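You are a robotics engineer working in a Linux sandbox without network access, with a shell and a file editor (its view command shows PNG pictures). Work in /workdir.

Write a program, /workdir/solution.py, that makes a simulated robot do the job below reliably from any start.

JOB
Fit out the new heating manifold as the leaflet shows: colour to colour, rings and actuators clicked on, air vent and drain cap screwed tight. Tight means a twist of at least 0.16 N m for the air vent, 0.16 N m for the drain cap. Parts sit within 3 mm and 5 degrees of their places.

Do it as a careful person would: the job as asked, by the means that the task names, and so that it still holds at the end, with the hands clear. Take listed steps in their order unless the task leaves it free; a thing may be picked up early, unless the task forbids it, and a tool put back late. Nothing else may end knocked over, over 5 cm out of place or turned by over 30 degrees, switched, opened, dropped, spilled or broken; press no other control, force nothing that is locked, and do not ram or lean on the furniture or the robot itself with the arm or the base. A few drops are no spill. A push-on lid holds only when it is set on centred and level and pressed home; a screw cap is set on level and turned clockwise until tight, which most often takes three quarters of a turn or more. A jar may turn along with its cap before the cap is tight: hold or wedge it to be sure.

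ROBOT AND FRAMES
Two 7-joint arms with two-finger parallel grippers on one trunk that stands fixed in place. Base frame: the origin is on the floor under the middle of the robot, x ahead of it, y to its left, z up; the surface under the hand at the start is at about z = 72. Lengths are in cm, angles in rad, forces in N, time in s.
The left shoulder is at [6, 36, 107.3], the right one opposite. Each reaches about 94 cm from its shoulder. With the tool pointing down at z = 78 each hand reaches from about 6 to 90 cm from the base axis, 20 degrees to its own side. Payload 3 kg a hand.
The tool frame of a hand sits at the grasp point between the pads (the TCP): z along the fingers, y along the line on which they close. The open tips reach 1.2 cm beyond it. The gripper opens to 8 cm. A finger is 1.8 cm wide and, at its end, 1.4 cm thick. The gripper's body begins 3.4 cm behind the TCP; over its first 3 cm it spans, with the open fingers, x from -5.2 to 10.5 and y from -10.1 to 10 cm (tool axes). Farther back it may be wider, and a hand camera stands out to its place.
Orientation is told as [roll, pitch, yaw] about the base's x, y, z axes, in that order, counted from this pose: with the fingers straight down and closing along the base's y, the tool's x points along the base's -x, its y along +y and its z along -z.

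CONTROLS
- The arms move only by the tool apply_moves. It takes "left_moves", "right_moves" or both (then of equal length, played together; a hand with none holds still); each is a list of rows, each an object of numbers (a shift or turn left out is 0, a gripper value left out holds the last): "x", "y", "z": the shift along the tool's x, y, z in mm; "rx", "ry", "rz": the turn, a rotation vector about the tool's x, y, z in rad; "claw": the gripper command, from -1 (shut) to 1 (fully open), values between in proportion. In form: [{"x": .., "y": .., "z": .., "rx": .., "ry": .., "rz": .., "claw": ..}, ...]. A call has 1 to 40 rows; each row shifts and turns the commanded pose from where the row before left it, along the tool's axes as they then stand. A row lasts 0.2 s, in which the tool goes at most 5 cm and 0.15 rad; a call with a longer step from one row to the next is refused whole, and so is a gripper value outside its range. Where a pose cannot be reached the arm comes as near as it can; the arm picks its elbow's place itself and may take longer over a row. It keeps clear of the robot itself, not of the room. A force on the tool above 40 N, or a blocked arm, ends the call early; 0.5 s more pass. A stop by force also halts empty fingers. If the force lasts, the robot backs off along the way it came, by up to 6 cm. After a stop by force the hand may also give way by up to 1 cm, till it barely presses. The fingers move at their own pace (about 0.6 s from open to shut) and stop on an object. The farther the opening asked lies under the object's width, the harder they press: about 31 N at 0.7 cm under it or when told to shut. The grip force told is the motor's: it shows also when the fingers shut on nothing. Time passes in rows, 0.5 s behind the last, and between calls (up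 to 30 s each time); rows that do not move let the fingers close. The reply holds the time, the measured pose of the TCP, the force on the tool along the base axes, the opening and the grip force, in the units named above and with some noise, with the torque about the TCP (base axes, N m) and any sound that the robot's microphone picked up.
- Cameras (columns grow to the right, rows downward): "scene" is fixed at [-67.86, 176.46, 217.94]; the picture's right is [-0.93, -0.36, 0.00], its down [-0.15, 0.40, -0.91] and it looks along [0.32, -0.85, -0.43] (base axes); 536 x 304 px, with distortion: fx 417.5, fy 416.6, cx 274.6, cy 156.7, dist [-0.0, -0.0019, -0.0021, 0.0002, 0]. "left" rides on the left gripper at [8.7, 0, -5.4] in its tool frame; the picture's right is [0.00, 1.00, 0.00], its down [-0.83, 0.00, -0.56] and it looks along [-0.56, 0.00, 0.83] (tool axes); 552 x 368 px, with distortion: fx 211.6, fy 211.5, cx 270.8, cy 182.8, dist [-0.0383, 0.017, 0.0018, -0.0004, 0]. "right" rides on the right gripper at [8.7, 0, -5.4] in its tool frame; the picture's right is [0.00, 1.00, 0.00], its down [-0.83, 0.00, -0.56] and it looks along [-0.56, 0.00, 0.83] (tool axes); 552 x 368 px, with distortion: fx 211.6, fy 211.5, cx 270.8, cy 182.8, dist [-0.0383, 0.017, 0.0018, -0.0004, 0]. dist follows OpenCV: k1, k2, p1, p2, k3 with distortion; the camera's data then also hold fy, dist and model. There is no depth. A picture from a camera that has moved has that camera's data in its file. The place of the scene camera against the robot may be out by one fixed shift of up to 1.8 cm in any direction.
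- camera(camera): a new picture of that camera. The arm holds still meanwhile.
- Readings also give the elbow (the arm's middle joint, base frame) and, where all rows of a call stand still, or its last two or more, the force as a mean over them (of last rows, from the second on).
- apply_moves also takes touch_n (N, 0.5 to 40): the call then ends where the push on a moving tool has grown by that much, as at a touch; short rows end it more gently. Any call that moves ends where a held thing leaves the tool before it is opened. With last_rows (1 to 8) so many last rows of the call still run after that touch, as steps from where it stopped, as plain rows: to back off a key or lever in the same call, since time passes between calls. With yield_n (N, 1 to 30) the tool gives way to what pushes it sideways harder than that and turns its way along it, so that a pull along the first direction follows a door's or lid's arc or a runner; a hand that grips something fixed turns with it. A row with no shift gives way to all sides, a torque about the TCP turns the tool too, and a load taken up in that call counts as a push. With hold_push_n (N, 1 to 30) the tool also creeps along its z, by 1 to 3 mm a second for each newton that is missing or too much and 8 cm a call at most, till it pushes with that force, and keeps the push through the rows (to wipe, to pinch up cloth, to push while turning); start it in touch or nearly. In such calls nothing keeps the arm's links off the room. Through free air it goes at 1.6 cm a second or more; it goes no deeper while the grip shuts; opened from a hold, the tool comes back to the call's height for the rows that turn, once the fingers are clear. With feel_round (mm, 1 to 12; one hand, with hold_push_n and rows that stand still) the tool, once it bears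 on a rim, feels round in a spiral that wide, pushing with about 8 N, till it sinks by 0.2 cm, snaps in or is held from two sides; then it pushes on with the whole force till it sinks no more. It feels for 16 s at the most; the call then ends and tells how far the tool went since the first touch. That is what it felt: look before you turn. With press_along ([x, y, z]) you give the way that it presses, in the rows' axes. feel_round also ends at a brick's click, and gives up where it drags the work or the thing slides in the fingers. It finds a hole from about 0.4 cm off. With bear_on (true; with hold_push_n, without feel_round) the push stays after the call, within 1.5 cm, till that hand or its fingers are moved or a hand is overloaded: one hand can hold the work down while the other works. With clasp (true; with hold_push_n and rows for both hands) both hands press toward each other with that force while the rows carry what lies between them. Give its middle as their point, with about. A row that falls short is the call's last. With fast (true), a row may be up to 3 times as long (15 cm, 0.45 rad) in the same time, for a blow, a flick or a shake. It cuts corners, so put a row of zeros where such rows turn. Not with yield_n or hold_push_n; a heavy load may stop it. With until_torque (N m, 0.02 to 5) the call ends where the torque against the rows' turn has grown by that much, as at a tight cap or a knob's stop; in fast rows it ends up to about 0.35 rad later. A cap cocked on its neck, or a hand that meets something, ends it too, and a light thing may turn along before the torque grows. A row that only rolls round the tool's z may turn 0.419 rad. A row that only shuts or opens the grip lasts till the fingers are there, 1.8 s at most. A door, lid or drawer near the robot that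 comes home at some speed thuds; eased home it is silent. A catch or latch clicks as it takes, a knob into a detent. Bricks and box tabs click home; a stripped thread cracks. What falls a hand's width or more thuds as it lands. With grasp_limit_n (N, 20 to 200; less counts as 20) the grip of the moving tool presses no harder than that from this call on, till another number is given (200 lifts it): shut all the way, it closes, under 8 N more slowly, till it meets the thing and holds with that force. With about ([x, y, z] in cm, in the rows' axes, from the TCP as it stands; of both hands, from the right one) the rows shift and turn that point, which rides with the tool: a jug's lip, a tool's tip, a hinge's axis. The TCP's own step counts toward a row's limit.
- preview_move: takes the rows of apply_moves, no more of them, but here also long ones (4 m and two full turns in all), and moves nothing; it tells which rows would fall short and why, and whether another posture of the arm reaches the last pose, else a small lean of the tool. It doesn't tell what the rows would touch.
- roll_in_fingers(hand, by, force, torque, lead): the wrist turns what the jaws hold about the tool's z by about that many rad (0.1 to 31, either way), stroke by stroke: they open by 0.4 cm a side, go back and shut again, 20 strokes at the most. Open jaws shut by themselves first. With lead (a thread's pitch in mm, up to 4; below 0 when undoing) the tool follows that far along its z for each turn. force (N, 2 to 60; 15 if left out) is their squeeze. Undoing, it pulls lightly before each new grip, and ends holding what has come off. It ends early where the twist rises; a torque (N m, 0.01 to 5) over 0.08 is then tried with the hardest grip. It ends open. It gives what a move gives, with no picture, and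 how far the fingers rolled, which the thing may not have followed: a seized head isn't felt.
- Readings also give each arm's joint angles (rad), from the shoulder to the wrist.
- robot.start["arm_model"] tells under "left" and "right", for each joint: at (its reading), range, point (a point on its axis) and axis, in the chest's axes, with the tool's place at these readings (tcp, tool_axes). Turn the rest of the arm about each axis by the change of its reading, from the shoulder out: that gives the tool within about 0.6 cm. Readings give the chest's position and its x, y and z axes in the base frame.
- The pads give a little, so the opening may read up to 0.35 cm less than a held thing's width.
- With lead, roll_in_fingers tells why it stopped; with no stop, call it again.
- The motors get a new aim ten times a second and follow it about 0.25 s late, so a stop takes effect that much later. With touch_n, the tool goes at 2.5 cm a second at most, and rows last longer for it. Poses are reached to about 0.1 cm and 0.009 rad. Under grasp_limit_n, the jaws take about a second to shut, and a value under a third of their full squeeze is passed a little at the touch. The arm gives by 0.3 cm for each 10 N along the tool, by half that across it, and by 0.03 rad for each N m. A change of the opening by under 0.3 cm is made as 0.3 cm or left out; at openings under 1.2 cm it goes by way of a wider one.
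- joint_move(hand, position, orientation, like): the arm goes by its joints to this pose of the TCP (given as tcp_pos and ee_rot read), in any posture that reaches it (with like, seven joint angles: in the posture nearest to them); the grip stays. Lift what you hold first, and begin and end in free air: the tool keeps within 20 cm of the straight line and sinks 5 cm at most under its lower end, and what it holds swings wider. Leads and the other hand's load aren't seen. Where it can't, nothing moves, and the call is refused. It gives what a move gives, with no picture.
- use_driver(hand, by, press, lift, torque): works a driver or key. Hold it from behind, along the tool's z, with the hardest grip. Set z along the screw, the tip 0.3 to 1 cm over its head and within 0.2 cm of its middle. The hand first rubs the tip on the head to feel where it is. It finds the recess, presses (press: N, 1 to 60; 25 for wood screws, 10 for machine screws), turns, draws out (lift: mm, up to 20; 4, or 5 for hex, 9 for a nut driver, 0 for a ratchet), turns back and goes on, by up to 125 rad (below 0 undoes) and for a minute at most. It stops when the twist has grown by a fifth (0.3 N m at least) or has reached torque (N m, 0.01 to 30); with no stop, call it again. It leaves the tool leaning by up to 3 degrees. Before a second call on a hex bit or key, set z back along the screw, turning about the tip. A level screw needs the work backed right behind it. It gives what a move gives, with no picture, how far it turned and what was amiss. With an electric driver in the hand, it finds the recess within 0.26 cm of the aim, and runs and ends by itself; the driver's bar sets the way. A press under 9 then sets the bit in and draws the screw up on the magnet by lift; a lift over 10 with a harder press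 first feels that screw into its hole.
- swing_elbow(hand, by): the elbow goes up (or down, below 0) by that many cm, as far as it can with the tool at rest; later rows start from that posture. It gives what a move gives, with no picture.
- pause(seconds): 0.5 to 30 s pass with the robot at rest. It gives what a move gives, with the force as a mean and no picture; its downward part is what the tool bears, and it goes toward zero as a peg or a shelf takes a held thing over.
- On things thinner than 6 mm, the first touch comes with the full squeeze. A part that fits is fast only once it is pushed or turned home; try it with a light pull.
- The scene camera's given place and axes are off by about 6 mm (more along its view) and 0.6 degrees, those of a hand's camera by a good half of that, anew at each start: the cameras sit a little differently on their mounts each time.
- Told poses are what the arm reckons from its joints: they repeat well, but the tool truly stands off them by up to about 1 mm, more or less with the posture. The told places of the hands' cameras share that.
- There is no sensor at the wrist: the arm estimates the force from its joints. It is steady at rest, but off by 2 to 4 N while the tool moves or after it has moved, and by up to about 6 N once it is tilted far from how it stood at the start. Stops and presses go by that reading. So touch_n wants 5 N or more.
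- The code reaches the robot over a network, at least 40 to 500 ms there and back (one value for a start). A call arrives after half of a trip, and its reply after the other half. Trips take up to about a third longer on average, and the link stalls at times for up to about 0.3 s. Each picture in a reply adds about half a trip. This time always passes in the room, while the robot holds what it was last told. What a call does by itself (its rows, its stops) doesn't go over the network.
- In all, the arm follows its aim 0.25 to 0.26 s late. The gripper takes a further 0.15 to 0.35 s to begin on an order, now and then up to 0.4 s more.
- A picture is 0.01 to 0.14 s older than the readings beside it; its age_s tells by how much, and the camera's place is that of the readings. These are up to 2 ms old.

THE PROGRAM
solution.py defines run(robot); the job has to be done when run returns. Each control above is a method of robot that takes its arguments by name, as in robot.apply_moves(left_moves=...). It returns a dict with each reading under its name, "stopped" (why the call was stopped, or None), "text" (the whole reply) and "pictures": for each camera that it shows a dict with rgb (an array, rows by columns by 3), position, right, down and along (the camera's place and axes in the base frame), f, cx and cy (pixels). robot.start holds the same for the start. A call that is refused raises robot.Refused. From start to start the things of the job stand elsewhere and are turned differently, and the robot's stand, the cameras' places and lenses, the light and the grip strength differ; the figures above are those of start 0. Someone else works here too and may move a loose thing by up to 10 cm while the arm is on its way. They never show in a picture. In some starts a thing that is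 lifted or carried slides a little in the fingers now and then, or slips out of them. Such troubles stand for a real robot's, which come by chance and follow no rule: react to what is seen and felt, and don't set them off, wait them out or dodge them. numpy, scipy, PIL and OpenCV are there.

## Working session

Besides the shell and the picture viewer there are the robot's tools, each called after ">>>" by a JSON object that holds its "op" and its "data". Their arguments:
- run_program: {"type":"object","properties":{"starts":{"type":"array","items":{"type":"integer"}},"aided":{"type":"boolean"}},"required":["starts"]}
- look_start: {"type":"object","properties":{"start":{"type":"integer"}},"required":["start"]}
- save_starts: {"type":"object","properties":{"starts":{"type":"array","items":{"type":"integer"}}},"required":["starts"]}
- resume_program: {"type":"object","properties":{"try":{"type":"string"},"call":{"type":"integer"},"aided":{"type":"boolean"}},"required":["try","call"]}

Start 0 reads:
t: 0.0
left_tcp_pos: [47.31, 23.91, 103.44]
left_ee_rot: [0.0, 0.002, 0.0]
left_ft_force: [0.0, 0.0, 0.0]
left_torque: [0.0, 0.0, 0.0]
left_gripper_width: 8.0
left_finger_force: 0.0
left_joint angles: [0.143, -0.311, 0.138, 2.503, 0.052, 0.948, 0.244]
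left_elbow: [4.0, 35.11, 139.9]
right_tcp_pos: [59.88, -25.11, 106.53]
right_ee_rot: [0.0, 0.0, 0.0]
right_ft_force: [0.0, 0.0, 0.0]
right_torque: [0.0, 0.0, 0.0]
right_gripper_width: 8.0
right_finger_force: 0.1
right_joint angles: [0.117, 0.012, 0.082, 2.068, -0.002, 1.059, 0.201]
right_elbow: [14.52, -34.3, 138.8]
chest position: [-0.02, -0.0, 107.31]
chest axes: [[1.0, 0.0, 0.0], [0.0, 1.0, 0.0], [0.0, 0.0, 1.0]]
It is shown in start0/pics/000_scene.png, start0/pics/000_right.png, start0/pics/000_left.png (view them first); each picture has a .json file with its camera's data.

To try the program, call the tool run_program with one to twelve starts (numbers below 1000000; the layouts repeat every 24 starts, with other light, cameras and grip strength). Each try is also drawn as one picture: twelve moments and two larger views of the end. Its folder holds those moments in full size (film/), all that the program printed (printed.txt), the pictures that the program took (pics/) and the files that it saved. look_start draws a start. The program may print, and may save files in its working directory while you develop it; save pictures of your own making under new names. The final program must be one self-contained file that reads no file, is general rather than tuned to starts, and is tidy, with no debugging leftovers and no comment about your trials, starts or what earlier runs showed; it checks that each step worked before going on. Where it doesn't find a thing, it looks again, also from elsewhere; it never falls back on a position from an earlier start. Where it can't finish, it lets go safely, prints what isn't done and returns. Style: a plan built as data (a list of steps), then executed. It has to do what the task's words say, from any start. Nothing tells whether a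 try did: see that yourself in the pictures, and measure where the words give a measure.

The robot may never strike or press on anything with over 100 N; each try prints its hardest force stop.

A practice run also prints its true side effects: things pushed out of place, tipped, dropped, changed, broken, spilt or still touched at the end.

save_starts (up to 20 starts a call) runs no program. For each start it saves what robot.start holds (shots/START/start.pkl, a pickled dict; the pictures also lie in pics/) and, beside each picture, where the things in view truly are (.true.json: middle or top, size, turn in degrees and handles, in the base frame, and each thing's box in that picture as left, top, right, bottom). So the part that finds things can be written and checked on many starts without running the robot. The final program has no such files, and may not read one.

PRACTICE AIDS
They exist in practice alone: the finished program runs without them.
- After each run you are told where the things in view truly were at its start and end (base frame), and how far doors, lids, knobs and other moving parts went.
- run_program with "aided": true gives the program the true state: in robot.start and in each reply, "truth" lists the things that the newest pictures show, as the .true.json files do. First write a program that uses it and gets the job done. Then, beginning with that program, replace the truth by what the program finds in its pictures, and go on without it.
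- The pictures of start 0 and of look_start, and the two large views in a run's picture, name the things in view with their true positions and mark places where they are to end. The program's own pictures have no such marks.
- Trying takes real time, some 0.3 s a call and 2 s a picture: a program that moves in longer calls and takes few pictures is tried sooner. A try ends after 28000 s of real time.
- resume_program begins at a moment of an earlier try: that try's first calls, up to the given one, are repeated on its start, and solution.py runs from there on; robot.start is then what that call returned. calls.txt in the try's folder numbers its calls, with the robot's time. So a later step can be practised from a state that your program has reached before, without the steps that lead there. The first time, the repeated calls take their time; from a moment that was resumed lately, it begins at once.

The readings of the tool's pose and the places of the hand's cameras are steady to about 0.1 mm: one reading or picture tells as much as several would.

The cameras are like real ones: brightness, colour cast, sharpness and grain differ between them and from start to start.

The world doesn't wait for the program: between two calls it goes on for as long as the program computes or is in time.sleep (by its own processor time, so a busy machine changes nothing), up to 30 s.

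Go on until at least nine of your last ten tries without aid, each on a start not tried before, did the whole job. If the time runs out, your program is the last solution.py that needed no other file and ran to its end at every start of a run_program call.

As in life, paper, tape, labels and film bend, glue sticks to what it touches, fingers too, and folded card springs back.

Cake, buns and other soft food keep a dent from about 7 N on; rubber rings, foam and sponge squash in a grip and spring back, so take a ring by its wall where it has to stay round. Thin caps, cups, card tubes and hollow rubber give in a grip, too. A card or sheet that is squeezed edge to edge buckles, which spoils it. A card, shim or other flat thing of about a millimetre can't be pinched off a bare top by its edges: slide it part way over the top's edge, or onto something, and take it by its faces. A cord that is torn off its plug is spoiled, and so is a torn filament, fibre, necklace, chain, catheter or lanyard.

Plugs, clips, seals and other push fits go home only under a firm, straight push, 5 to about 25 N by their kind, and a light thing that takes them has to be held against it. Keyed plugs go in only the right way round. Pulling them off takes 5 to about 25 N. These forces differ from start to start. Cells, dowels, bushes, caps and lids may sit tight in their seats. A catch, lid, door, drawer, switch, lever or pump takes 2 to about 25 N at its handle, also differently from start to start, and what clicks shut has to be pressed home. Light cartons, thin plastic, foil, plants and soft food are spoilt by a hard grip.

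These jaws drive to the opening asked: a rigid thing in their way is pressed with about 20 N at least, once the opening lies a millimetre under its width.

```bash
cd /workdir; ls -laR . | head -50; cat start0/pics/*.json; nproc; free -g; python3 -V
```

```text
.:
total 16
drwxr-xr-x  4 agent agent 4096 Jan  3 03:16 .
drwxr-xr-x 22 root  root  4096 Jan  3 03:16 ..
drwxr-xr-x  2 agent agent 4096 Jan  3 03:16 pics
drwxr-xr-x  3 agent agent 4096 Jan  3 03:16 start0

./pics:
total 8
drwxr-xr-x 2 agent agent 4096 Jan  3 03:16 .
drwxr-xr-x 4 agent agent 4096 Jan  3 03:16 ..

./start0:
total 12
drwxr-xr-x 3 agent agent 4096 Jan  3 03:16 .
drwxr-xr-x 4 agent agent 4096 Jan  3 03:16 ..
drwxr-xr-x 2 agent agent 4096 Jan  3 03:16 pics

./start0/pics:
total 904
drwxr-xr-x 2 agent agent   4096 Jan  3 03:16 .
drwxr-xr-x 3 agent agent   4096 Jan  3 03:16 ..
-rw-r--r-- 1 agent agent    269 Jan  1  1970 000_left.json
-rw-r--r-- 1 agent agent 329037 Jan  1  1970 000_left.png
-rw-r--r-- 1 agent agent    273 Jan  1  1970 000_right.json
-rw-r--r-- 1 agent agent 291461 Jan  1  1970 000_right.png
-rw-r--r-- 1 agent agent    275 Jan  1  1970 000_scene.json
-rw-r--r-- 1 agent agent 274562 Jan  1  1970 000_scene.png
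{"position": [38.68, 23.81, 108.78], "right": [0.0004, 1.0, 0.0002], "down": [0.8283, -0.0004, 0.5602], "along": [0.5602, -0.0, -0.8283], "f": 211.6, "cx": 270.8, "cy": 182.8, "fy": 211.5, "dist": [-0.0383, 0.017, 0.0018, -0.0004, 0], "model": "radial", "age_s": 0.033}{"position": [51.16, -25.11, 112.03], "right": [0.0006, 1.0, 0.0003], "down": [0.8275, -0.0007, 0.5615], "along": [0.5615, -0.0002, -0.8275], "f": 211.6, "cx": 270.8, "cy": 182.8, "fy": 211.5, "dist": [-0.0383, 0.017, 0.0018, -0.0004, 0], "model": "radial", "age_s": 0.049}{"position": [-67.86, 176.46, 217.94], "right": [-0.9346, -0.3556, 0.0], "down": [-0.1513, 0.3976, -0.905], "along": [0.3218, -0.8458, -0.4254], "f": 417.5, "cx": 274.6, "cy": 156.7, "fy": 416.6, "dist": [-0.0, -0.0019, -0.0021, 0.0002, 0], "model": "radial", "age_s": 0.032}2
               total        used        free      shared  buff/cache   available
Mem:               3           0           3           0           0           3
Swap:              0           0           0
Python 3.13.15
```

View /workdir/start0/pics/000_scene.png

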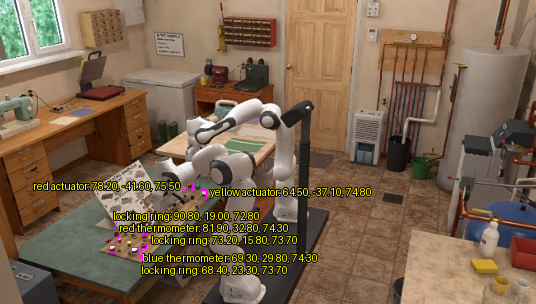

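View /workdir/start0/pics/000_right.png

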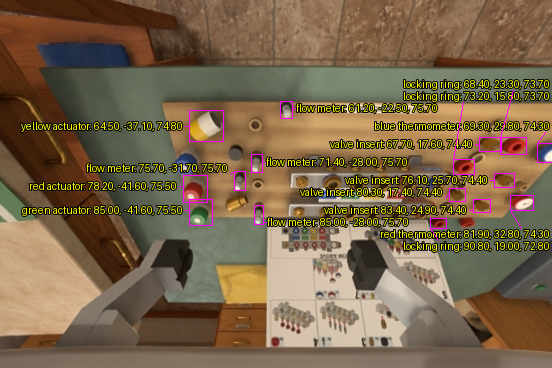

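View /workdir/start0/pics/000_left.png

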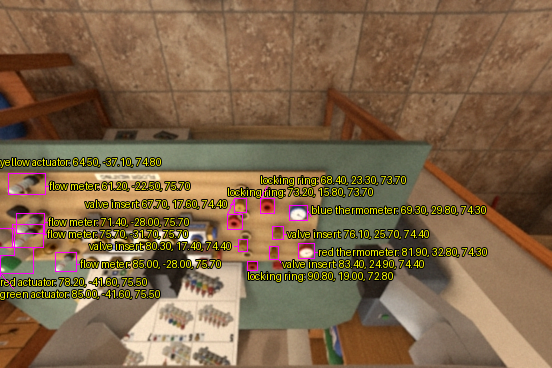

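>>> {"op": "save_starts", "data": {"starts": [0,1,2,3,4,5,6,7,8,9,10,11,12,13,14,15,16,17,18,19]}}

```text
shots/0: start.pkl, pics/000_scene.true.json, pics/000_right.true.json, pics/000_left.true.json
shots/1: start.pkl, pics/000_scene.true.json, pics/000_right.true.json, pics/000_left.true.json
shots/2: start.pkl, pics/000_scene.true.json, pics/000_right.true.json, pics/000_left.true.json
shots/3: start.pkl, pics/000_scene.true.json, pics/000_right.true.json, pics/000_left.true.json
shots/4: start.pkl, pics/000_scene.true.json, pics/000_right.true.json, pics/000_left.true.json
shots/5: start.pkl, pics/000_scene.true.json, pics/000_right.true.json, pics/000_left.true.json
shots/6: start.pkl, pics/000_scene.true.json, pics/000_right.true.json, pics/000_left.true.json
shots/7: start.pkl, pics/000_scene.true.json, pics/000_right.true.json, pics/000_left.true.json
shots/8: start.pkl, pics/000_scene.true.json, pics/000_right.true.json, pics/000_left.true.json
shots/9: start.pkl, pics/000_scene.true.json, pics/000_right.true.json, pics/000_left.true.json
shots/10: start.pkl, pics/000_scene.true.json, pics/000_right.true.json, pics/000_left.true.json
shots/11: start.pkl, pics/000_scene.true.json, pics/000_right.true.json, pics/000_left.true.json
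shots/12: start.pkl, pics/000_scene.true.json, pics/000_right.true.json, pics/000_left.true.json
shots/13: start.pkl, pics/000_scene.true.json, pics/000_right.true.json, pics/000_left.true.json
shots/14: start.pkl, pics/000_scene.true.json, pics/000_right.true.json, pics/000_left.true.json
shots/15: start.pkl, pics/000_scene.true.json, pics/000_right.true.json, pics/000_left.true.json
shots/16: start.pkl, pics/000_scene.true.json, pics/000_right.true.json, pics/000_left.true.json
shots/17: start.pkl, pics/000_scene.true.json, pics/000_right.true.json, pics/000_left.true.json
shots/18: start.pkl, pics/000_scene.true.json, pics/000_right.true.json, pics/000_left.true.json
shots/19: start.pkl, pics/000_scene.true.json, pics/000_right.true.json, pics/000_left.true.json
```

>>> {"op": "look_start", "data": {"start": 1}}

```text
t: 0.0
left_tcp_pos: [55.66, 23.63, 105.61]
left_ee_rot: [0.0, 0.0, -0.002]
left_ft_force: [0.0, 0.0, 0.0]
left_torque: [0.0, 0.0, 0.0]
left_gripper_width: 8.01
left_finger_force: 0.0
left_joint angles: [0.155, -0.089, 0.087, 2.215, 0.009, 1.018, 0.236]
left_elbow: [11.21, 34.5, 139.49]
right_tcp_pos: [59.77, -20.67, 103.17]
right_ee_rot: [0.0, 0.002, 0.0]
right_ft_force: [0.0, 0.0, 0.0]
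right_torque: [0.0, 0.0, 0.0]
right_gripper_width: 8.01
right_finger_force: 0.1
right_joint angles: [0.195, 0.073, 0.084, 2.082, -0.007, 0.988, 0.283]
right_elbow: [16.21, -33.33, 138.21]
chest position: [-0.0, -0.01, 107.3]
chest axes: [[1.0, 0.0, 0.0], [0.0, 1.0, 0.0], [0.0, 0.0, 1.0]]
head pan, tilt: [-0.054, 0.782]
pictures: runs/002_start1/pics/000_scene.png, runs/002_start1/pics/000_right.png, runs/002_start1/pics/000_left.png
```

```bash
cd /workdir; ls shots/0/pics; python3 -c "
import json,pickle
for c in ['scene','right','left']:
    d=json.load(open(f'shots/0/pics/000_{c}.true.json'))
    print(c, type(d))
    if isinstance(d,list):
        for x in d: print('  ',x)
    else:
        for k,v in d.items(): print('  ',k,v)
s=pickle.load(open('shots/0/start.pkl','rb'))
for k,v in s.items():
    if k!='pictures': print(k,v)
for k,v in s['pictures'].items(): print(k,{a:(b if a!='rgb' else b.shape) for a,b in v.items()})
"
```

```text
000_left.json
000_left.png
000_left.true.json
000_right.json
000_right.png
000_right.true.json
000_scene.json
000_scene.png
000_scene.true.json
scene <class 'dict'>
   time_s 0.0
   things [{'name': 'valve insert', 'centre': [76.1, 25.7, 74.4], 'size': [2.0, 2.4, 3.1], 'yaw': -174.0, 'tilt': 0, 'foot_top_z': [72.9, 76.0]}, {'name': 'flow meter', 'centre': [61.2, -22.5, 75.7], 'size': [2.1, 2.1, 5.7], 'yaw': -26.0, 'tilt': 0, 'foot_top_z': [72.9, 78.6]}, {'name': 'valve insert', 'centre': [67.7, 17.6, 74.4], 'size': [2.0, 2.4, 3.1], 'yaw': -11.0, 'tilt': 0, 'foot_top_z': [72.9, 76.0]}, {'name': 'flow meter', 'centre': [71.4, -28.0, 75.7], 'size': [2.1, 2.1, 5.7], 'yaw': -90.0, 'tilt': 0, 'foot_top_z': [72.9, 78.6]}, {'name': 'valve insert', 'centre': [80.3, 17.4, 74.4], 'size': [2.0, 2.4, 3.1], 'yaw': 26.0, 'tilt': 0, 'foot_top_z': [72.9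, 76.0]}, {'name': 'flow meter', 'centre': [75.7, -31.7, 75.7], 'size': [2.1, 2.1, 5.7], 'yaw': 101.0, 'tilt': 0, 'foot_top_z': [72.9, 78.6]}, {'name': 'valve insert', 'centre': [83.4, 24.9, 74.4], 'size': [2.0, 2.4, 3.1], 'yaw': 171.0, 'tilt': 0, 'foot_top_z': [72.9, 76.0]}, {'name': 'flow meter', 'centre': [85.0, -28.0, 75.7], 'size': [2.1, 2.1, 5.7], 'yaw': -90.0, 'tilt': 0, 'foot_top_z': [72.9, 78.6]}, {'name': 'blue thermometer', 'centre': [69.3, 29.8, 74.3], 'size': [3.6, 3.6, 2.8], 'yaw': -91.0, 'tilt': 0, 'foot_top_z': [72.9, 75.7], 'box': [131, 247, 138, 253]}, {'name': 'red thermometer', 'centre': [81.9, 32.8, 74.3], 'size': [3.6, 3.6, 2.8], 'yaw': -34.0, 'tilt': 0, 'foot_top_z': [72.9, 75.7], 'box': [109, 245, 115, 252]}, {'name': 'red actuator', 'centre': [78.2, -41.6, 75.5], 'size': [3.8, 3.8, 5.2], 'yaw': -90.0, 'tilt': 0, 'foot_top_z': [72.9, 78.1], 'box': [187, 183, 192, 191]}, {'name': 'locking ring', 'centre': [73.2, 15.8, 73.7], 'size': [3.0, 2.8, 1.6], 'yaw': -178.0, 'tilt': 0, 'foot_top_z': [72.9, 74.5], 'box': [141, 234, 147, 239]}, {'name': 'yellow actuator', 'centre': [64.5, -37.1, 74.8], 'size': [3.8, 3.8, 5.2], 'yaw': 29.0, 'tilt': 90, 'foot_top_z': [72.4, 77.2], 'box': [201, 190, 206, 199]}, {'name': 'locking ring', 'centre': [68.4, 23.3, 73.7], 'size': [3.0, 2.8, 1.6], 'yaw': -17.0, 'tilt': 0, 'foot_top_z': [72.9, 74.5], 'box': [141, 243, 146, 248]}, {'name': 'green actuator', 'centre': [85.0, -41.6, 75.5], 'size': [3.8, 3.8, 5.2], 'yaw': -90.0, 'tilt': 0, 'foot_top_z': [72.9, 78.1]}, {'name': 'locking ring', 'centre': [90.8, 19.0, 72.8], 'size': [3.0, 2.8, 1.6], 'yaw': 95.0, 'tilt': 0, 'foot_top_z': [72.0, 73.6], 'box': [113, 231, 119, 237]}]
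right <class 'dict'>
   time_s 0.0
   things [{'name': 'valve insert', 'centre': [76.1, 25.7, 74.4], 'size': [2.0, 2.4, 3.1], 'yaw': -174.0, 'tilt': 0, 'foot_top_z': [72.9, 76.0], 'box': [494, 173, 514, 187]}, {'name': 'flow meter', 'centre': [61.2, -22.5, 75.7], 'size': [2.1, 2.1, 5.7], 'yaw': -26.0, 'tilt': 0, 'foot_top_z': [72.9, 78.6], 'box': [280, 101, 292, 118]}, {'name': 'valve insert', 'centre': [67.7, 17.6, 74.4], 'size': [2.0, 2.4, 3.1], 'yaw': -11.0, 'tilt': 0, 'foot_top_z': [72.9, 76.0], 'box': [479, 137, 501, 151]}, {'name': 'flow meter', 'centre': [71.4, -28.0, 75.7], 'size': [2.1, 2.1, 5.7], 'yaw': -90.0, 'tilt': 0, 'foot_top_z': [72.9, 78.6], 'box': [251, 154, 262, 172]}, {'name': 'valve insert', 'centre': [80.3, 17.4, 74.4], 'size': [2.0, 2.4, 3.1], 'yaw': 26.0, 'tilt': 0, 'foot_top_z': [72.9, 76.0], 'box': [449, 188, 465, 201]}, {'name': 'flow meter', 'centre': [75.7, -31.7, 75.7], 'size': [2.1, 2.1, 5.7], 'yaw': 101.0, 'tilt': 0, 'foot_top_z': [72.9, 78.6], 'box': [234, 171, 245, 190]}, {'name': 'valve insert', 'centre': [83.4, 24.9, 74.4], 'size': [2.0, 2.4, 3.1], 'yaw': 171.0, 'tilt': 0, 'foot_top_z': [72.9, 76.0], 'box': [473, 199, 490, 212]}, {'name': 'flow meter', 'centre': [85.0, -28.0, 75.7], 'size': [2.1, 2.1, 5.7], 'yaw': -90.0, 'tilt': 0, 'foot_top_z': [72.9, 78.6], 'box': [254, 205, 263, 224]}, {'name': 'blue thermometer', 'centre': [69.3, 29.8, 74.3], 'size': [3.6, 3.6, 2.8], 'yaw': -91.0, 'tilt': 0, 'foot_top_z': [72.9, 75.7], 'box': [537, 143, 554, 162]}, {'name': 'red thermometer', 'centre': [81.9, 32.8, 74.3], 'size': [3.6, 3.6, 2.8], 'yaw': -34.0, 'tilt': 0, 'foot_top_z': [72.9, 75.7], 'box': [510, 195, 533, 210]}, {'name': 'red actuator', 'centre': [78.2, -41.6, 75.5], 'size': [3.8, 3.8, 5.2], 'yaw': -90.0, 'tilt': 0, 'foot_top_z': [72.9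, 78.1], 'box': [183, 175, 207, 202]}, {'name': 'locking ring', 'centre': [73.2, 15.8, 73.7], 'size': [3.0, 2.8, 1.6], 'yaw': -178.0, 'tilt': 0, 'foot_top_z': [72.9, 74.5], 'box': [453, 159, 474, 174]}, {'name': 'yellow actuator', 'centre': [64.5, -37.1, 74.8], 'size': [3.8, 3.8, 5.2], 'yaw': 29.0, 'tilt': 90, 'foot_top_z': [72.4, 77.2], 'box': [189, 110, 223, 141]}, {'name': 'locking ring', 'centre': [68.4, 23.3, 73.7], 'size': [3.0, 2.8, 1.6], 'yaw': -17.0, 'tilt': 0, 'foot_top_z': [72.9, 74.5], 'box': [500, 137, 526, 154]}, {'name': 'green actuator', 'centre': [85.0, -41.6, 75.5], 'size': [3.8, 3.8, 5.2], 'yaw': -90.0, 'tilt': 0, 'foot_top_z': [72.9, 78.1], 'box': [189, 199, 212, 225]}, {'name': 'locking ring', 'centre': [90.8, 19.0, 72.8], 'size': [3.0, 2.8, 1.6], 'yaw': 95.0, 'tilt': 0, 'foot_top_z': [72.0, 73.6], 'box': [430, 218, 446, 228]}]
left <class 'dict'>
   time_s 0.0
   things [{'name': 'valve insert', 'centre': [76.1, 25.7, 74.4], 'size': [2.0, 2.4, 3.1], 'yaw': -174.0, 'tilt': 0, 'foot_top_z': [72.9, 76.0], 'box': [272, 226, 283, 239]}, {'name': 'flow meter', 'centre': [61.2, -22.5, 75.7], 'size': [2.1, 2.1, 5.7], 'yaw': -26.0, 'tilt': 0, 'foot_top_z': [72.9, 78.6], 'box': [8, 173, 45, 194]}, {'name': 'valve insert', 'centre': [67.7, 17.6, 74.4], 'size': [2.0, 2.4, 3.1], 'yaw': -11.0, 'tilt': 0, 'foot_top_z': [72.9, 76.0], 'box': [234, 198, 246, 212]}, {'name': 'flow meter', 'centre': [71.4, -28.0, 75.7], 'size': [2.1, 2.1, 5.7], 'yaw': -90.0, 'tilt': 0, 'foot_top_z': [72.9, 78.6], 'box': [16, 213, 44, 233]}, {'name': 'valve insert', 'centre': [80.3, 17.4, 74.4], 'size': [2.0, 2.4, 3.1], 'yaw': 26.0, 'tilt': 0, 'foot_top_z': [72.9, 76.0], 'box': [238, 239, 247, 251]}, {'name': 'flow meter', 'centre': [75.7, -31.7, 75.7], 'size': [2.1, 2.1, 5.7], 'yaw': 101.0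, 'tilt': 0, 'foot_top_z': [72.9, 78.6], 'box': [12, 224, 43, 247]}, {'name': 'valve insert', 'centre': [83.4, 24.9, 74.4], 'size': [2.0, 2.4, 3.1], 'yaw': 171.0, 'tilt': 0, 'foot_top_z': [72.9, 76.0], 'box': [269, 246, 278, 259]}, {'name': 'flow meter', 'centre': [85.0, -28.0, 75.7], 'size': [2.1, 2.1, 5.7], 'yaw': -90.0, 'tilt': 0, 'foot_top_z': [72.9, 78.6], 'box': [55, 252, 76, 271]}, {'name': 'blue thermometer', 'centre': [69.3, 29.8, 74.3], 'size': [3.6, 3.6, 2.8], 'yaw': -91.0, 'tilt': 0, 'foot_top_z': [72.9, 75.7], 'box': [289, 205, 307, 220]}, {'name': 'red thermometer', 'centre': [81.9, 32.8, 74.3], 'size': [3.6, 3.6, 2.8], 'yaw': -34.0, 'tilt': 0, 'foot_top_z': [72.9, 75.7], 'box': [298, 243, 314, 258]}, {'name': 'red actuator', 'centre': [78.2, -41.6, 75.5], 'size': [3.8, 3.8, 5.2], 'yaw': -90.0, 'tilt': 0, 'foot_top_z': [72.9, 78.1], 'box': [-15, 228, 14, 255]}, {'name': 'locking ring', 'centre': [73.2, 15.8, 73.7], 'size': [3.0, 2.8, 1.6], 'yaw': -178.0, 'tilt': 0, 'foot_top_z': [72.9, 74.5], 'box': [227, 214, 242, 229]}, {'name': 'yellow actuator', 'centre': [64.5, -37.1, 74.8], 'size': [3.8, 3.8, 5.2], 'yaw': 29.0, 'tilt': 90, 'foot_top_z': [72.4, 77.2], 'box': [-14, 185, -10, 194]}, {'name': 'locking ring', 'centre': [68.4, 23.3, 73.7], 'size': [3.0, 2.8, 1.6], 'yaw': -17.0, 'tilt': 0, 'foot_top_z': [72.9, 74.5], 'box': [260, 198, 274, 213]}, {'name': 'green actuator', 'centre': [85.0, -41.6, 75.5], 'size': [3.8, 3.8, 5.2], 'yaw': -90.0, 'tilt': 0, 'foot_top_z': [72.9, 78.1], 'box': [-7, 247, 33, 273]}, {'name': 'locking ring', 'centre': [90.8, 19.0, 72.8], 'size': [3.0, 2.8, 1.6], 'yaw': 95.0, 'tilt': 0, 'foot_top_z': [72.0, 73.6], 'box': [247, 261, 257, 270]}]
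stopped None
text t: 0.0
left_tcp_pos: [47.31, 23.91, 103.44]
left_ee_rot: [0.0, 0.002, 0.0]
left_ft_force: [0.0, 0.0, 0.0]
left_torque: [0.0, 0.0, 0.0]
left_gripper_width: 8.0
left_finger_force: 0.0
left_joint angles: [0.143, -0.311, 0.138, 2.503, 0.052, 0.948, 0.244]
left_elbow: [4.0, 35.11, 139.9]
right_tcp_pos: [59.88, -25.11, 106.53]
right_ee_rot: [0.0, 0.0, 0.0]
right_ft_force: [0.0, 0.0, 0.0]
right_torque: [0.0, 0.0, 0.0]
right_gripper_width: 8.0
right_finger_force: 0.1
right_joint angles: [0.117, 0.012, 0.082, 2.068, -0.002, 1.059, 0.201]
right_elbow: [14.52, -34.3, 138.8]
chest position: [-0.02, -0.0, 107.31]
chest axes: [[1.0, 0.0, 0.0], [0.0, 1.0, 0.0], [0.0, 0.0, 1.0]]
t 0.0
left_tcp_pos [47.31, 23.91, 103.44]
left_ee_rot [0.0, 0.002, 0.0]
left_ft_force [0.0, 0.0, 0.0]
left_torque [0.0, 0.0, 0.0]
left_gripper_width 8.0
left_finger_force 0.0
left_joint angles [0.143, -0.311, 0.138, 2.503, 0.052, 0.948, 0.244]
left_elbow [4.0, 35.11, 139.9]
right_tcp_pos [59.88, -25.11, 106.53]
right_ee_rot [0.0, 0.0, 0.0]
right_ft_force [0.0, 0.0, 0.0]
right_torque [0.0, 0.0, 0.0]
right_gripper_width 8.0
right_finger_force 0.1
right_joint angles [0.117, 0.012, 0.082, 2.068, -0.002, 1.059, 0.201]
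right_elbow [14.52, -34.3, 138.8]
chest position [-0.02, -0.0, 107.31]
chest axes [[1.0, 0.0, 0.0], [0.0, 1.0, 0.0], [0.0, 0.0, 1.0]]
arm_model {'left': {'at': [0.14259, -0.31049, 0.13858, 2.50315, 0.05219, 0.94841, 0.244], 'range': [[-2.86234, 2.86234], [-1.72788, 1.72788], [-2.86234, 2.86234], [0.10472, 3.03687], [-2.86234, 2.86234], [-0.57596, 3.12414], [-3.64774, 2.07694]], 'point': [[6.0, 36.0, 0.0], [6.0, 36.0, 0.0], [-3.56, 37.37, 30.09], [3.98, 35.14, 32.59], [38.79, 26.02, 16.83], [38.79, 26.02, 16.83], [47.31, 23.9, 6.12]], 'axis': [[0.0, 0.0, -1.0], [0.1421, 0.9898, 0.0], [0.3024, -0.0434, -0.9522], [0.2709, 0.9617, 0.0422], [-0.7875, 0.1962, 0.5843], [0.2417, 0.9704, -0.0001], [0.0016, -0.0003, 1.0]], 'slides': [False, False, False, False, False, False, False], 'tcp': [47.3, 23.9, -3.88], 'tool_axes': [[-1.0, 0.0002, 0.0016], [0.0002, 1.0, 0.0003], [-0.0016, 0.0003, -1.0]]}, 'right': {'at': [0.11711, 0.01257, 0.08273, 2.06909, -0.00105, 1.05994, 0.20089], 'range': [[-2.86234, 2.86234], [-1.72788, 1.72788], [-2.86234, 2.86234], [0.10472, 3.03687], [-2.86234, 2.86234], [-0.57596, 3.12414], [-3.64774, 2.07694]], 'point': [[6.0, -36.0, 0.0], [6.0, -36.0, 0.0], [6.39, -35.95, 31.6], [14.48, -34.32, 31.49], [51.26, -26.85, 19.92], [51.26, -26.85, 19.92], [59.89, -25.1, 9.22]], 'axis': [[0.0, 0.0, 1.0], [-0.1168, 0.9932, 0.0], [0.0125, 0.0015, 0.9999], [-0.1985, 0.9801, 0.001], [0.8549, 0.1737, -0.4889], [-0.199, 0.98, 0.0001], [0.0, 0.0001, -1.0]], 'slides': [False, False, False, False, False, False, False], 'tcp': [59.89, -25.1, -0.78], 'tool_axes': [[-1.0, 0.0004, 0.0], [0.0004, 1.0, 0.0001], [0.0, 0.0001, -1.0]]}}
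scene {'position': array([-67.86, 176.46, 217.94]), 'right': array([-0.9346, -0.3556,  0.    ]), 'down': array([-0.1513,  0.3976, -0.905 ]), 'along': array([ 0.3218, -0.8458, -0.4254]), 'f': 417.5, 'cx': 274.6, 'cy': 156.7, 'fy': 416.6, 'dist': array([-0.    , -0.0019, -0.0021,  0.0002,  0.    ]), 'model': 'radial', 'age_s': 0.032, 'rgb': (304, 536, 3)}
right {'position': array([ 51.16, -25.11, 112.03]), 'right': array([6.e-04, 1.e+00, 3.e-04]), 'down': array([ 8.275e-01, -7.000e-04,  5.615e-01]), 'along': array([ 5.615e-01, -2.000e-04, -8.275e-01]), 'f': 211.6, 'cx': 270.8, 'cy': 182.8, 'fy': 211.5, 'dist': array([-0.0383,  0.017 ,  0.0018, -0.0004,  0.    ]), 'model': 'radial', 'age_s': 0.049, 'rgb': (368, 552, 3)}
left {'position': array([ 38.68,  23.81, 108.78]), 'right': array([4.e-04, 1.e+00, 2.e-04]), 'down': array([ 8.283e-01, -4.000e-04,  5.602e-01]), 'along': array([ 0.5602, -0.    , -0.8283]), 'f': 211.6, 'cx': 270.8, 'cy': 182.8, 'fy': 211.5, 'dist': array([-0.0383,  0.017 ,  0.0018, -0.0004,  0.    ]), 'model': 'radial', 'age_s': 0.033, 'rgb': (368, 552, 3)}
```

View /workdir/runs/002_start1/pics/000_right.png

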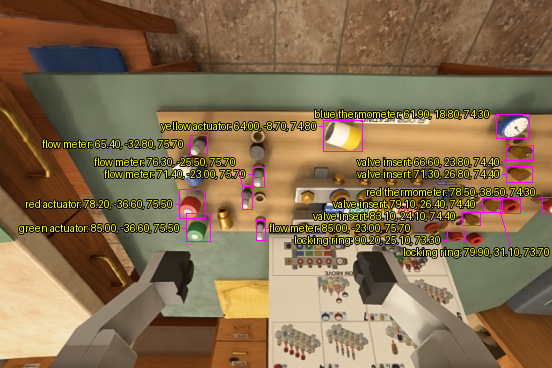

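```bash
cd /workdir; mkdir -p tmp; python3 -c "
import json,pickle,cv2,numpy as np
ims=[]
for s in range(0,6):
    d=pickle.load(open(f'shots/{s}/start.pkl','rb'))
    ims.append(np.hstack([cv2.rotate(d['pictures'][c]['rgb'],cv2.ROTATE_180) for c in ['left','right']]))
cv2.imwrite('tmp/a.png',cv2.resize(np.vstack(ims[:3])[:,:,::-1],None,fx=1.5,fy=1.5,interpolation=cv2.INTER_CUBIC))
for s in range(20):
    d=json.load(open(f'shots/{s}/pics/000_right.true.json'))
    print(s,len(d['things']),[k for k in d if k not in('things','time_s')])
    if s<6:
      for x in sorted(d['things'],key=lambda x:x['name']): print('    ',x['name'],x['centre'],x['size'],x['yaw'],x['tilt'],x['foot_top_z'])
"
```

```text
0 16 []
     blue thermometer [69.3, 29.8, 74.3] [3.6, 3.6, 2.8] -91.0 0 [72.9, 75.7]
     flow meter [61.2, -22.5, 75.7] [2.1, 2.1, 5.7] -26.0 0 [72.9, 78.6]
     flow meter [71.4, -28.0, 75.7] [2.1, 2.1, 5.7] -90.0 0 [72.9, 78.6]
     flow meter [75.7, -31.7, 75.7] [2.1, 2.1, 5.7] 101.0 0 [72.9, 78.6]
     flow meter [85.0, -28.0, 75.7] [2.1, 2.1, 5.7] -90.0 0 [72.9, 78.6]
     green actuator [85.0, -41.6, 75.5] [3.8, 3.8, 5.2] -90.0 0 [72.9, 78.1]
     locking ring [73.2, 15.8, 73.7] [3.0, 2.8, 1.6] -178.0 0 [72.9, 74.5]
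     locking ring [68.4, 23.3, 73.7] [3.0, 2.8, 1.6] -17.0 0 [72.9, 74.5]
     locking ring [90.8, 19.0, 72.8] [3.0, 2.8, 1.6] 95.0 0 [72.0, 73.6]
     red actuator [78.2, -41.6, 75.5] [3.8, 3.8, 5.2] -90.0 0 [72.9, 78.1]
     red thermometer [81.9, 32.8, 74.3] [3.6, 3.6, 2.8] -34.0 0 [72.9, 75.7]
     valve insert [76.1, 25.7, 74.4] [2.0, 2.4, 3.1] -174.0 0 [72.9, 76.0]
     valve insert [67.7, 17.6, 74.4] [2.0, 2.4, 3.1] -11.0 0 [72.9, 76.0]
     valve insert [80.3, 17.4, 74.4] [2.0, 2.4, 3.1] 26.0 0 [72.9, 76.0]
     valve insert [83.4, 24.9, 74.4] [2.0, 2.4, 3.1] 171.0 0 [72.9, 76.0]
     yellow actuator [64.5, -37.1, 74.8] [3.8, 3.8, 5.2] 29.0 90 [72.4, 77.2]
1 16 []
     blue thermometer [61.9, 18.8, 74.3] [3.6, 3.6, 2.8] -89.0 0 [72.9, 75.7]
     flow meter [65.4, -32.8, 75.7] [2.1, 2.1, 5.7] 108.0 0 [72.9, 78.6]
     flow meter [71.4, -23.0, 75.7] [2.1, 2.1, 5.7] -90.0 0 [72.9, 78.6]
     flow meter [76.3, -25.5, 75.7] [2.1, 2.1, 5.7] 64.0 0 [72.9, 78.6]
     flow meter [85.0, -23.0, 75.7] [2.1, 2.1, 5.7] -90.0 0 [72.9, 78.6]
     green actuator [85.0, -36.6, 75.5] [3.8, 3.8, 5.2] -90.0 0 [72.9, 78.1]
     locking ring [62.4, 31.2, 73.7] [3.0, 2.8, 1.6] 44.0 0 [72.9, 74.5]
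     locking ring [90.2, 25.1, 73.3] [3.0, 2.8, 1.6] -119.0 22 [71.8, 74.8]
     locking ring [79.9, 31.1, 73.7] [3.0, 2.8, 1.6] 14.0 0 [72.9, 74.5]
     red actuator [78.2, -36.6, 75.5] [3.8, 3.8, 5.2] -90.0 0 [72.9, 78.1]
     red thermometer [78.5, 38.5, 74.3] [3.6, 3.6, 2.8] -24.0 0 [72.9, 75.7]
     valve insert [66.6, 23.8, 74.4] [2.0, 2.4, 3.1] -99.0 0 [72.9, 76.0]
     valve insert [71.3, 26.8, 74.4] [2.0, 2.4, 3.1] 147.0 0 [72.9, 76.0]
     valve insert [79.1, 26.4, 74.4] [2.0, 2.4, 3.1] -4.0 0 [72.9, 76.0]
     valve insert [83.1, 24.1, 74.4] [2.0, 2.4, 3.1] 56.0 0 [72.9, 76.0]
     yellow actuator [64.0, -8.7, 74.8] [3.8, 3.8, 5.2] 101.0 90 [72.9, 76.7]
2 16 []
     blue thermometer [63.6, 13.0, 74.3] [3.6, 3.6, 2.8] 141.0 0 [72.9, 75.7]
     flow meter [87.1, -27.3, 75.7] [2.1, 2.1, 5.7] 176.0 0 [72.9, 78.6]
     flow meter [71.4, -18.0, 75.7] [2.1, 2.1, 5.7] -90.0 0 [72.9, 78.6]
     flow meter [78.2, -18.0, 75.7] [2.1, 2.1, 5.7] -90.0 0 [72.9, 78.6]
     flow meter [83.0, -23.7, 75.7] [2.1, 2.1, 5.7] 171.0 0 [72.9, 78.6]
     green actuator [85.0, -34.7, 74.8] [3.8, 3.8, 5.2] -178.0 90 [72.9, 76.7]
     locking ring [67.0, 36.0, 73.7] [3.0, 2.8, 1.6] -179.0 0 [72.9, 74.5]
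     locking ring [82.4, 35.9, 73.7] [3.0, 2.8, 1.6] -95.0 0 [72.9, 74.5]
     locking ring [65.5, 31.2, 73.7] [3.0, 2.8, 1.6] 128.0 0 [72.9, 74.5]
     red actuator [78.2, -31.6, 75.5] [3.8, 3.8, 5.2] -90.0 0 [72.9, 78.1]
     red thermometer [81.0, 43.8, 74.3] [3.6, 3.6, 2.8] 147.0 0 [72.9, 75.7]
     valve insert [81.1, 26.4, 74.4] [2.0, 2.4, 3.1] -136.0 0 [72.9, 76.0]
     valve insert [74.3, 28.9, 74.4] [2.0, 2.4, 3.1] -178.0 0 [72.9, 76.0]
     valve insert [87.5, 36.9, 74.4] [2.0, 2.4, 3.1] -172.0 0 [72.9, 76.0]
     valve insert [91.9, 35.5, 73.5] [2.0, 2.4, 3.1] 86.0 0 [72.0, 75.1]
     yellow actuator [62.0, -11.6, 74.8] [3.8, 3.8, 5.2] 56.0 90 [72.9, 76.7]
3 16 []
     blue thermometer [62.9, 19.2, 74.3] [3.6, 3.6, 2.8] -93.0 0 [72.9, 75.7]
     flow meter [61.0, -22.7, 75.7] [2.1, 2.1, 5.7] 124.0 0 [72.9, 78.6]
     flow meter [73.8, -20.1, 75.7] [2.1, 2.1, 5.7] 29.0 0 [72.9, 78.6]
     flow meter [78.2, -18.0, 75.7] [2.1, 2.1, 5.7] -90.0 0 [72.9, 78.6]
     flow meter [83.1, -24.1, 75.7] [2.1, 2.1, 5.7] -111.0 0 [72.9, 78.6]
     green actuator [67.7, -22.7, 74.8] [3.8, 3.8, 5.2] 67.0 90 [72.9, 76.7]
     locking ring [64.6, 34.8, 73.7] [3.0, 2.8, 1.6] -90.0 0 [72.9, 74.5]
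     locking ring [87.2, 29.8, 73.7] [3.0, 2.8, 1.6] -122.0 0 [72.9, 74.5]
     locking ring [80.2, 32.1, 73.7] [3.0, 2.8, 1.6] 18.0 0 [72.9, 74.5]
     red actuator [78.2, -31.6, 75.5] [3.8, 3.8, 5.2] -90.0 0 [72.9, 78.1]
     red thermometer [85.3, 48.0, 73.4] [3.6, 3.6, 2.8] -143.0 0 [72.0, 74.8]
     valve insert [62.5, 29.0, 74.4] [2.0, 2.4, 3.1] 21.0 0 [72.9, 76.0]
     valve insert [71.4, 28.0, 74.4] [2.0, 2.4, 3.1] -90.0 0 [72.9, 76.0]
     valve insert [86.5, 37.7, 74.4] [2.0, 2.4, 3.1] -175.0 0 [72.9, 76.0]
     valve insert [67.0, 29.9, 74.4] [2.0, 2.4, 3.1] 5.0 0 [72.9, 76.0]
     yellow actuator [62.1, -28.4, 74.8] [3.8, 3.8, 5.2] 72.0 90 [72.9, 76.7]
4 16 []
     blue thermometer [66.1, 38.5, 74.3] [3.6, 3.6, 2.8] -139.0 0 [72.9, 75.7]
     flow meter [68.3, -8.7, 75.7] [2.1, 2.1, 5.7] -13.0 0 [72.9, 78.6]
     flow meter [71.2, -31.9, 75.7] [2.1, 2.1, 5.7] 68.0 0 [72.9, 78.6]
     flow meter [71.9, -28.0, 75.7] [2.1, 2.1, 5.7] 176.0 0 [72.9, 78.6]
     flow meter [85.0, -23.0, 75.7] [2.1, 2.1, 5.7] -90.0 0 [72.9, 78.6]
     green actuator [85.0, -36.6, 75.5] [3.8, 3.8, 5.2] -90.0 0 [72.9, 78.1]
     locking ring [63.8, 31.1, 73.7] [3.0, 2.8, 1.6] 35.0 0 [72.9, 74.5]
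     locking ring [71.4, 29.8, 73.7] [3.0, 2.8, 1.6] -90.0 0 [72.9, 74.5]
     locking ring [78.2, 29.8, 73.7] [3.0, 2.8, 1.6] -90.0 0 [72.9, 74.5]
     red actuator [77.7, -39.6, 74.8] [3.8, 3.8, 5.2] 12.0 90 [72.9, 76.7]
     red thermometer [83.5, 47.0, 73.4] [3.6, 3.6, 2.8] 150.0 0 [72.0, 74.8]
     valve insert [66.7, 23.3, 74.4] [2.0, 2.4, 3.1] -15.0 0 [72.9, 76.0]
     valve insert [71.4, 23.0, 74.4] [2.0, 2.4, 3.1] -90.0 0 [72.9, 76.0]
     valve insert [76.3, 23.9, 74.4] [2.0, 2.4, 3.1] -45.0 0 [72.9, 76.0]
     valve insert [90.6, 26.5, 73.0] [2.0, 2.4, 3.1] 96.0 80 [71.2, 74.8]
     yellow actuator [65.4, -18.4, 74.8] [3.8, 3.8, 5.2] 11.0 90 [72.9, 76.7]
5 16 []
     blue thermometer [61.4, 18.2, 74.3] [3.6, 3.6, 2.8] 42.0 0 [72.9, 75.7]
     flow meter [63.6, -6.6, 75.7] [2.1, 2.1, 5.7] -46.0 0 [72.9, 78.6]
     flow meter [71.4, -23.0, 75.7] [2.1, 2.1, 5.7] -90.0 0 [72.9, 78.6]
     flow meter [80.1, -25.1, 75.7] [2.1, 2.1, 5.7] 47.0 0 [72.9, 78.6]
     flow meter [85.0, -23.0, 75.7] [2.1, 2.1, 5.7] -90.0 0 [72.9, 78.6]
     green actuator [84.0, -32.6, 74.8] [3.8, 3.8, 5.2] -79.0 90 [72.9, 76.7]
     locking ring [65.0, 32.3, 73.7] [3.0, 2.8, 1.6] -130.0 0 [72.9, 74.5]
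     locking ring [71.9, 31.0, 73.7] [3.0, 2.8, 1.6] 159.0 0 [72.9, 74.5]
     locking ring [78.2, 29.8, 73.7] [3.0, 2.8, 1.6] -90.0 0 [72.9, 74.5]
     red actuator [67.3, -28.5, 74.8] [3.8, 3.8, 5.2] -176.0 90 [72.9, 76.7]
     red thermometer [76.6, 43.6, 73.4] [3.6, 3.6, 2.8] -119.0 0 [72.0, 74.8]
     valve insert [67.5, 22.5, 74.4] [2.0, 2.4, 3.1] -78.0 0 [72.9, 76.0]
     valve insert [88.9, 31.2, 74.4] [2.0, 2.4, 3.1] -84.0 0 [72.9, 76.0]
     valve insert [63.1, 26.0, 74.4] [2.0, 2.4, 3.1] -161.0 0 [72.9, 76.0]
     valve insert [86.3, 24.6, 74.4] [2.0, 2.4, 3.1] -159.0 0 [72.9, 76.0]
     yellow actuator [64.4, -18.2, 74.8] [3.8, 3.8, 5.2] 67.0 90 [72.9, 76.7]
6 16 []
7 16 []
8 16 []
9 16 []
10 16 []
11 16 []
12 16 []
13 16 []
14 16 []
15 16 []
16 16 []
17 16 []
18 16 []
19 16 []
```

View /workdir/tmp/a.png

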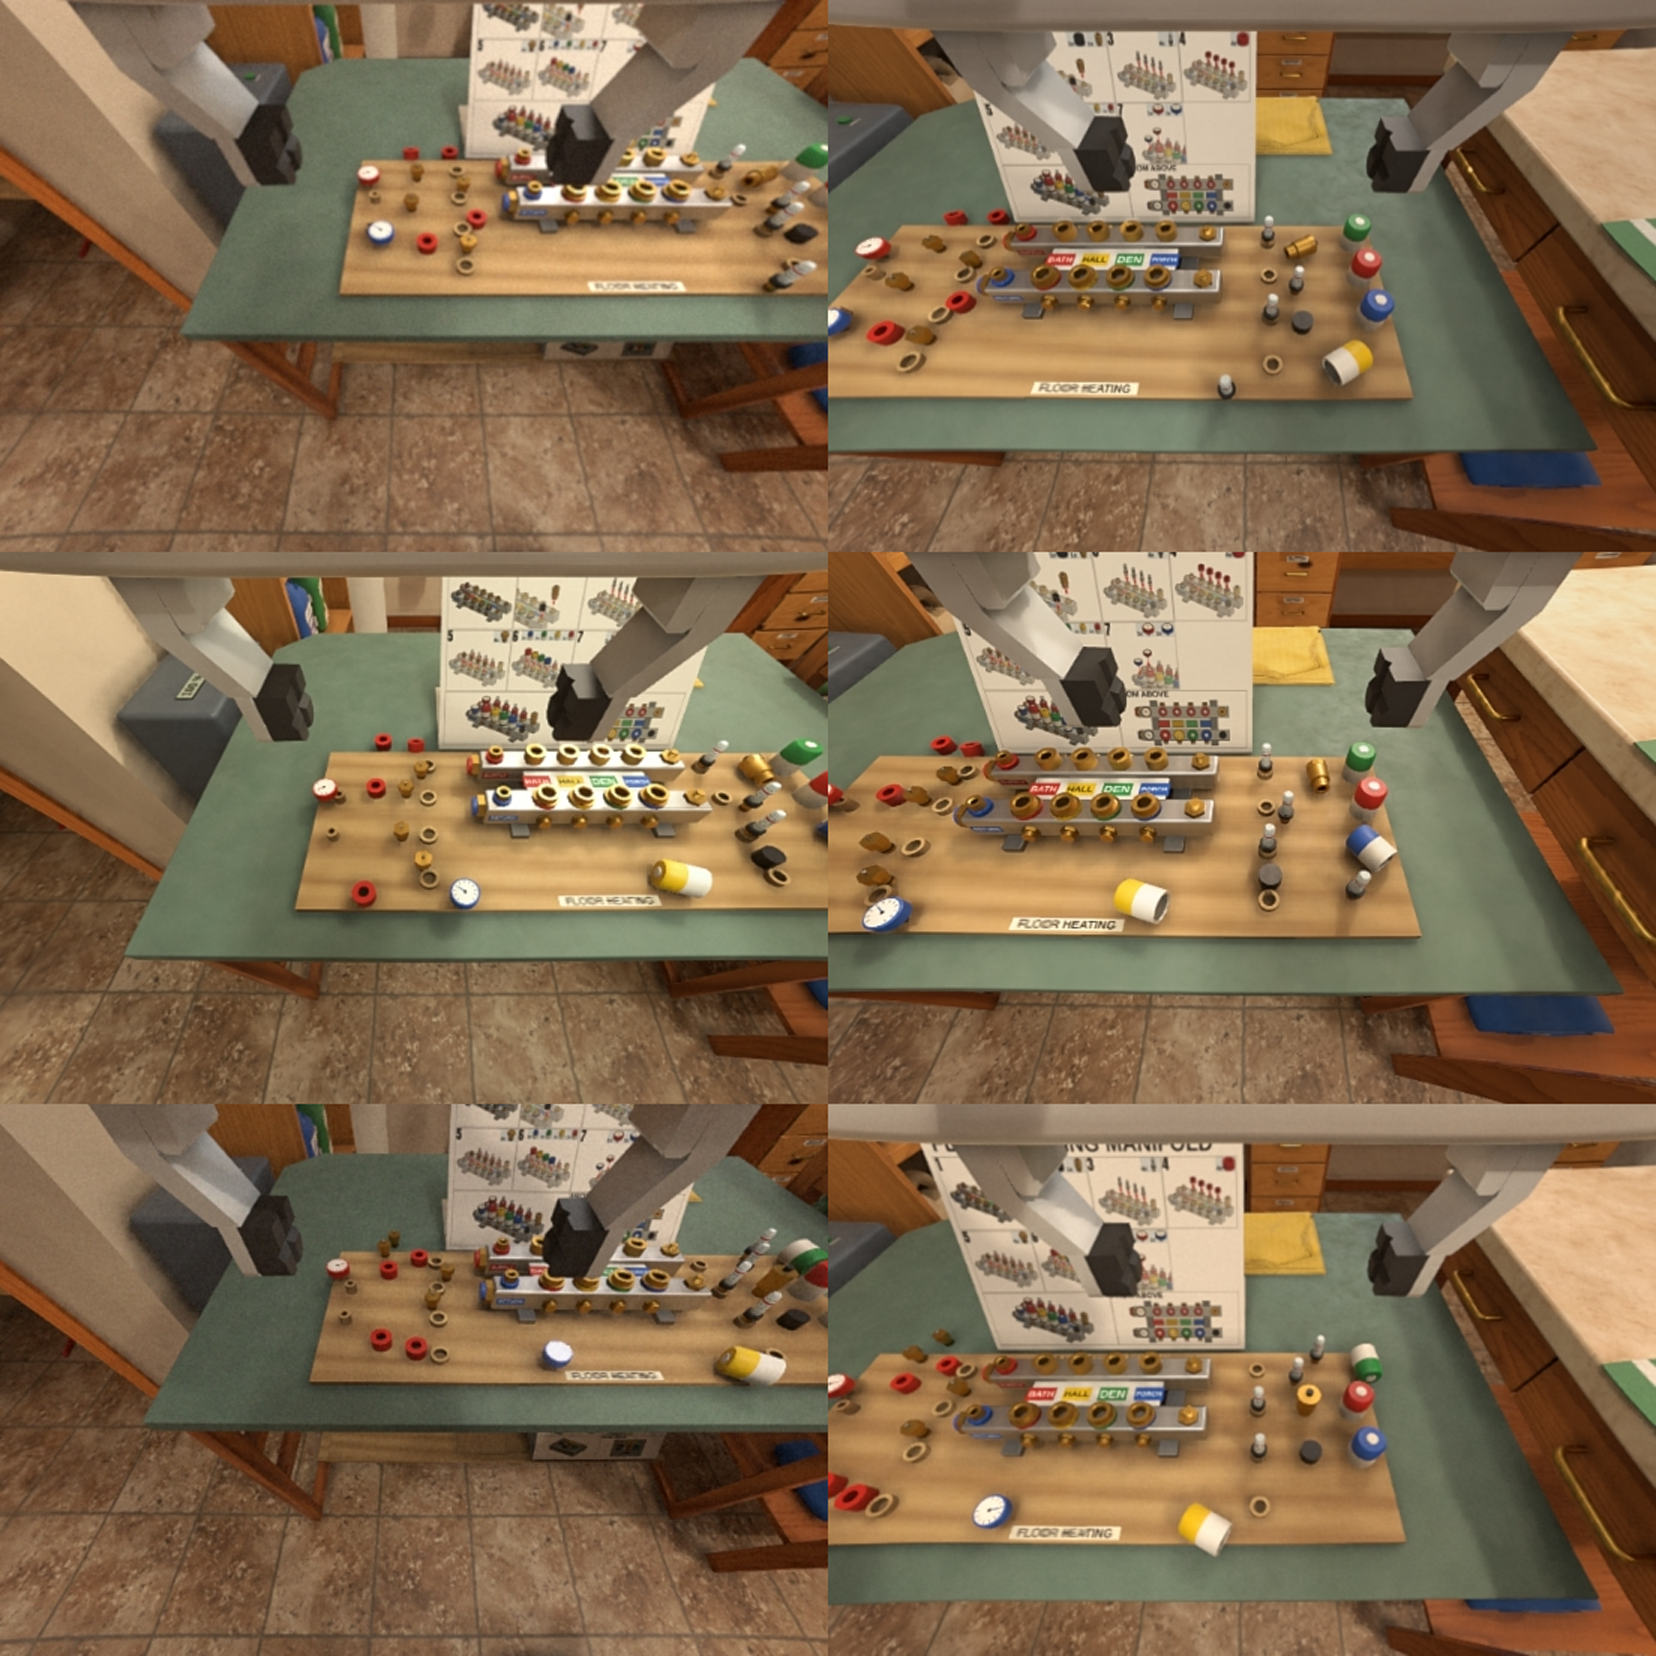

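```bash
cd /workdir; mkdir -p dev; cat > dev/base.py <<'EOF'
import math, pickle, json, time
import numpy as np, cv2
from scipy.spatial.transform import Rotation as Rot
R0 = np.diag([-1.0, 1.0, -1.0])
def rpy(r=0, p=0, y=0):
    return Rot.from_euler('xyz', [r, p, y]).as_matrix() @ R0
class Bot:
    def __init__(s, robot):
        s.r = robot; s.last = robot.start; s.n = 0
    def pose(s, h):
        return np.array(s.last[h + '_tcp_pos'], float), rpy(*s.last[h + '_ee_rot'])
    def rows(s, h, p, R, step=4.0, turn=0.14, frm=None):
        p0, Ra = frm or s.pose(h)
        p = np.array(p, float)
        rv = Rot.from_matrix(Ra.T @ R).as_rotvec()
        n = max(1, int(math.ceil(max(np.linalg.norm(p - p0) / step, np.linalg.norm(rv) / turn))))
        out = []; Rc = Ra
        for i in range(n):
            d = Rc.T @ (p - p0) / n * 10
            out.append(dict(x=d[0], y=d[1], z=d[2], rx=rv[0] / n, ry=rv[1] / n, rz=rv[2] / n))
            Rc = Rc @ Rot.from_rotvec(rv / n).as_matrix()
        return [{k: float(v) for k, v in r.items()} for r in out]
    def go(s, h, p, R, step=4.0, claw=None, **kw):
        rows = s.rows(h, p, R, step)
        if claw is not None: rows[0]['claw'] = claw
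        for i in range(0, len(rows), 40):
            s.last = s.r.apply_moves(**{h + '_moves': rows[i:i + 40]}, **kw)
        q, Q = s.pose(h)
        print('go', h, np.round(p, 2), '->', q, s.last[h + '_ee_rot'], s.last['stopped'], list(s.last.get('pictures', {})))
        return s.last
    def snap(s, h, name):
        r = s.r.camera(camera=h)
        pic = r['pictures'][h]
        pickle.dump(dict(pic=pic, truth=r.get('truth'), rd={k: v for k, v in r.items() if k not in ('pictures', 'truth')}), open(name + '.pkl', 'wb'))
        return r
EOF
cat dev/base.py > solution.py; cat >> solution.py <<'EOF'
def run(robot):
    b = Bot(robot)
    print([m for m in dir(robot) if not m.startswith('_')])
    print(robot.start.keys())
    print(robot.start.get('truth'))
    r = b.go('right', [70, -10, 106], rpy(0, -0.3, 0))
    print(r['text'])
    r = b.snap('right', 'l0'); print(r['text']); print(r.keys())
    for i, (p, pit) in enumerate([([84, -6, 100], -0.45), ([84, 6, 100], -0.45), ([90, 7, 102], -0.5), ([90, -7, 102], -0.5), ([86, -7, 90], -0.5), ([86, 7, 90], -0.5), ([72, 0, 90], 0), ([72, 0, 92], 0.5)]):
        b.go('right', p, rpy(0, pit, 0))
        b.snap('right', 'l%d' % (i + 1))
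EOF
```

```text
(no output)
```

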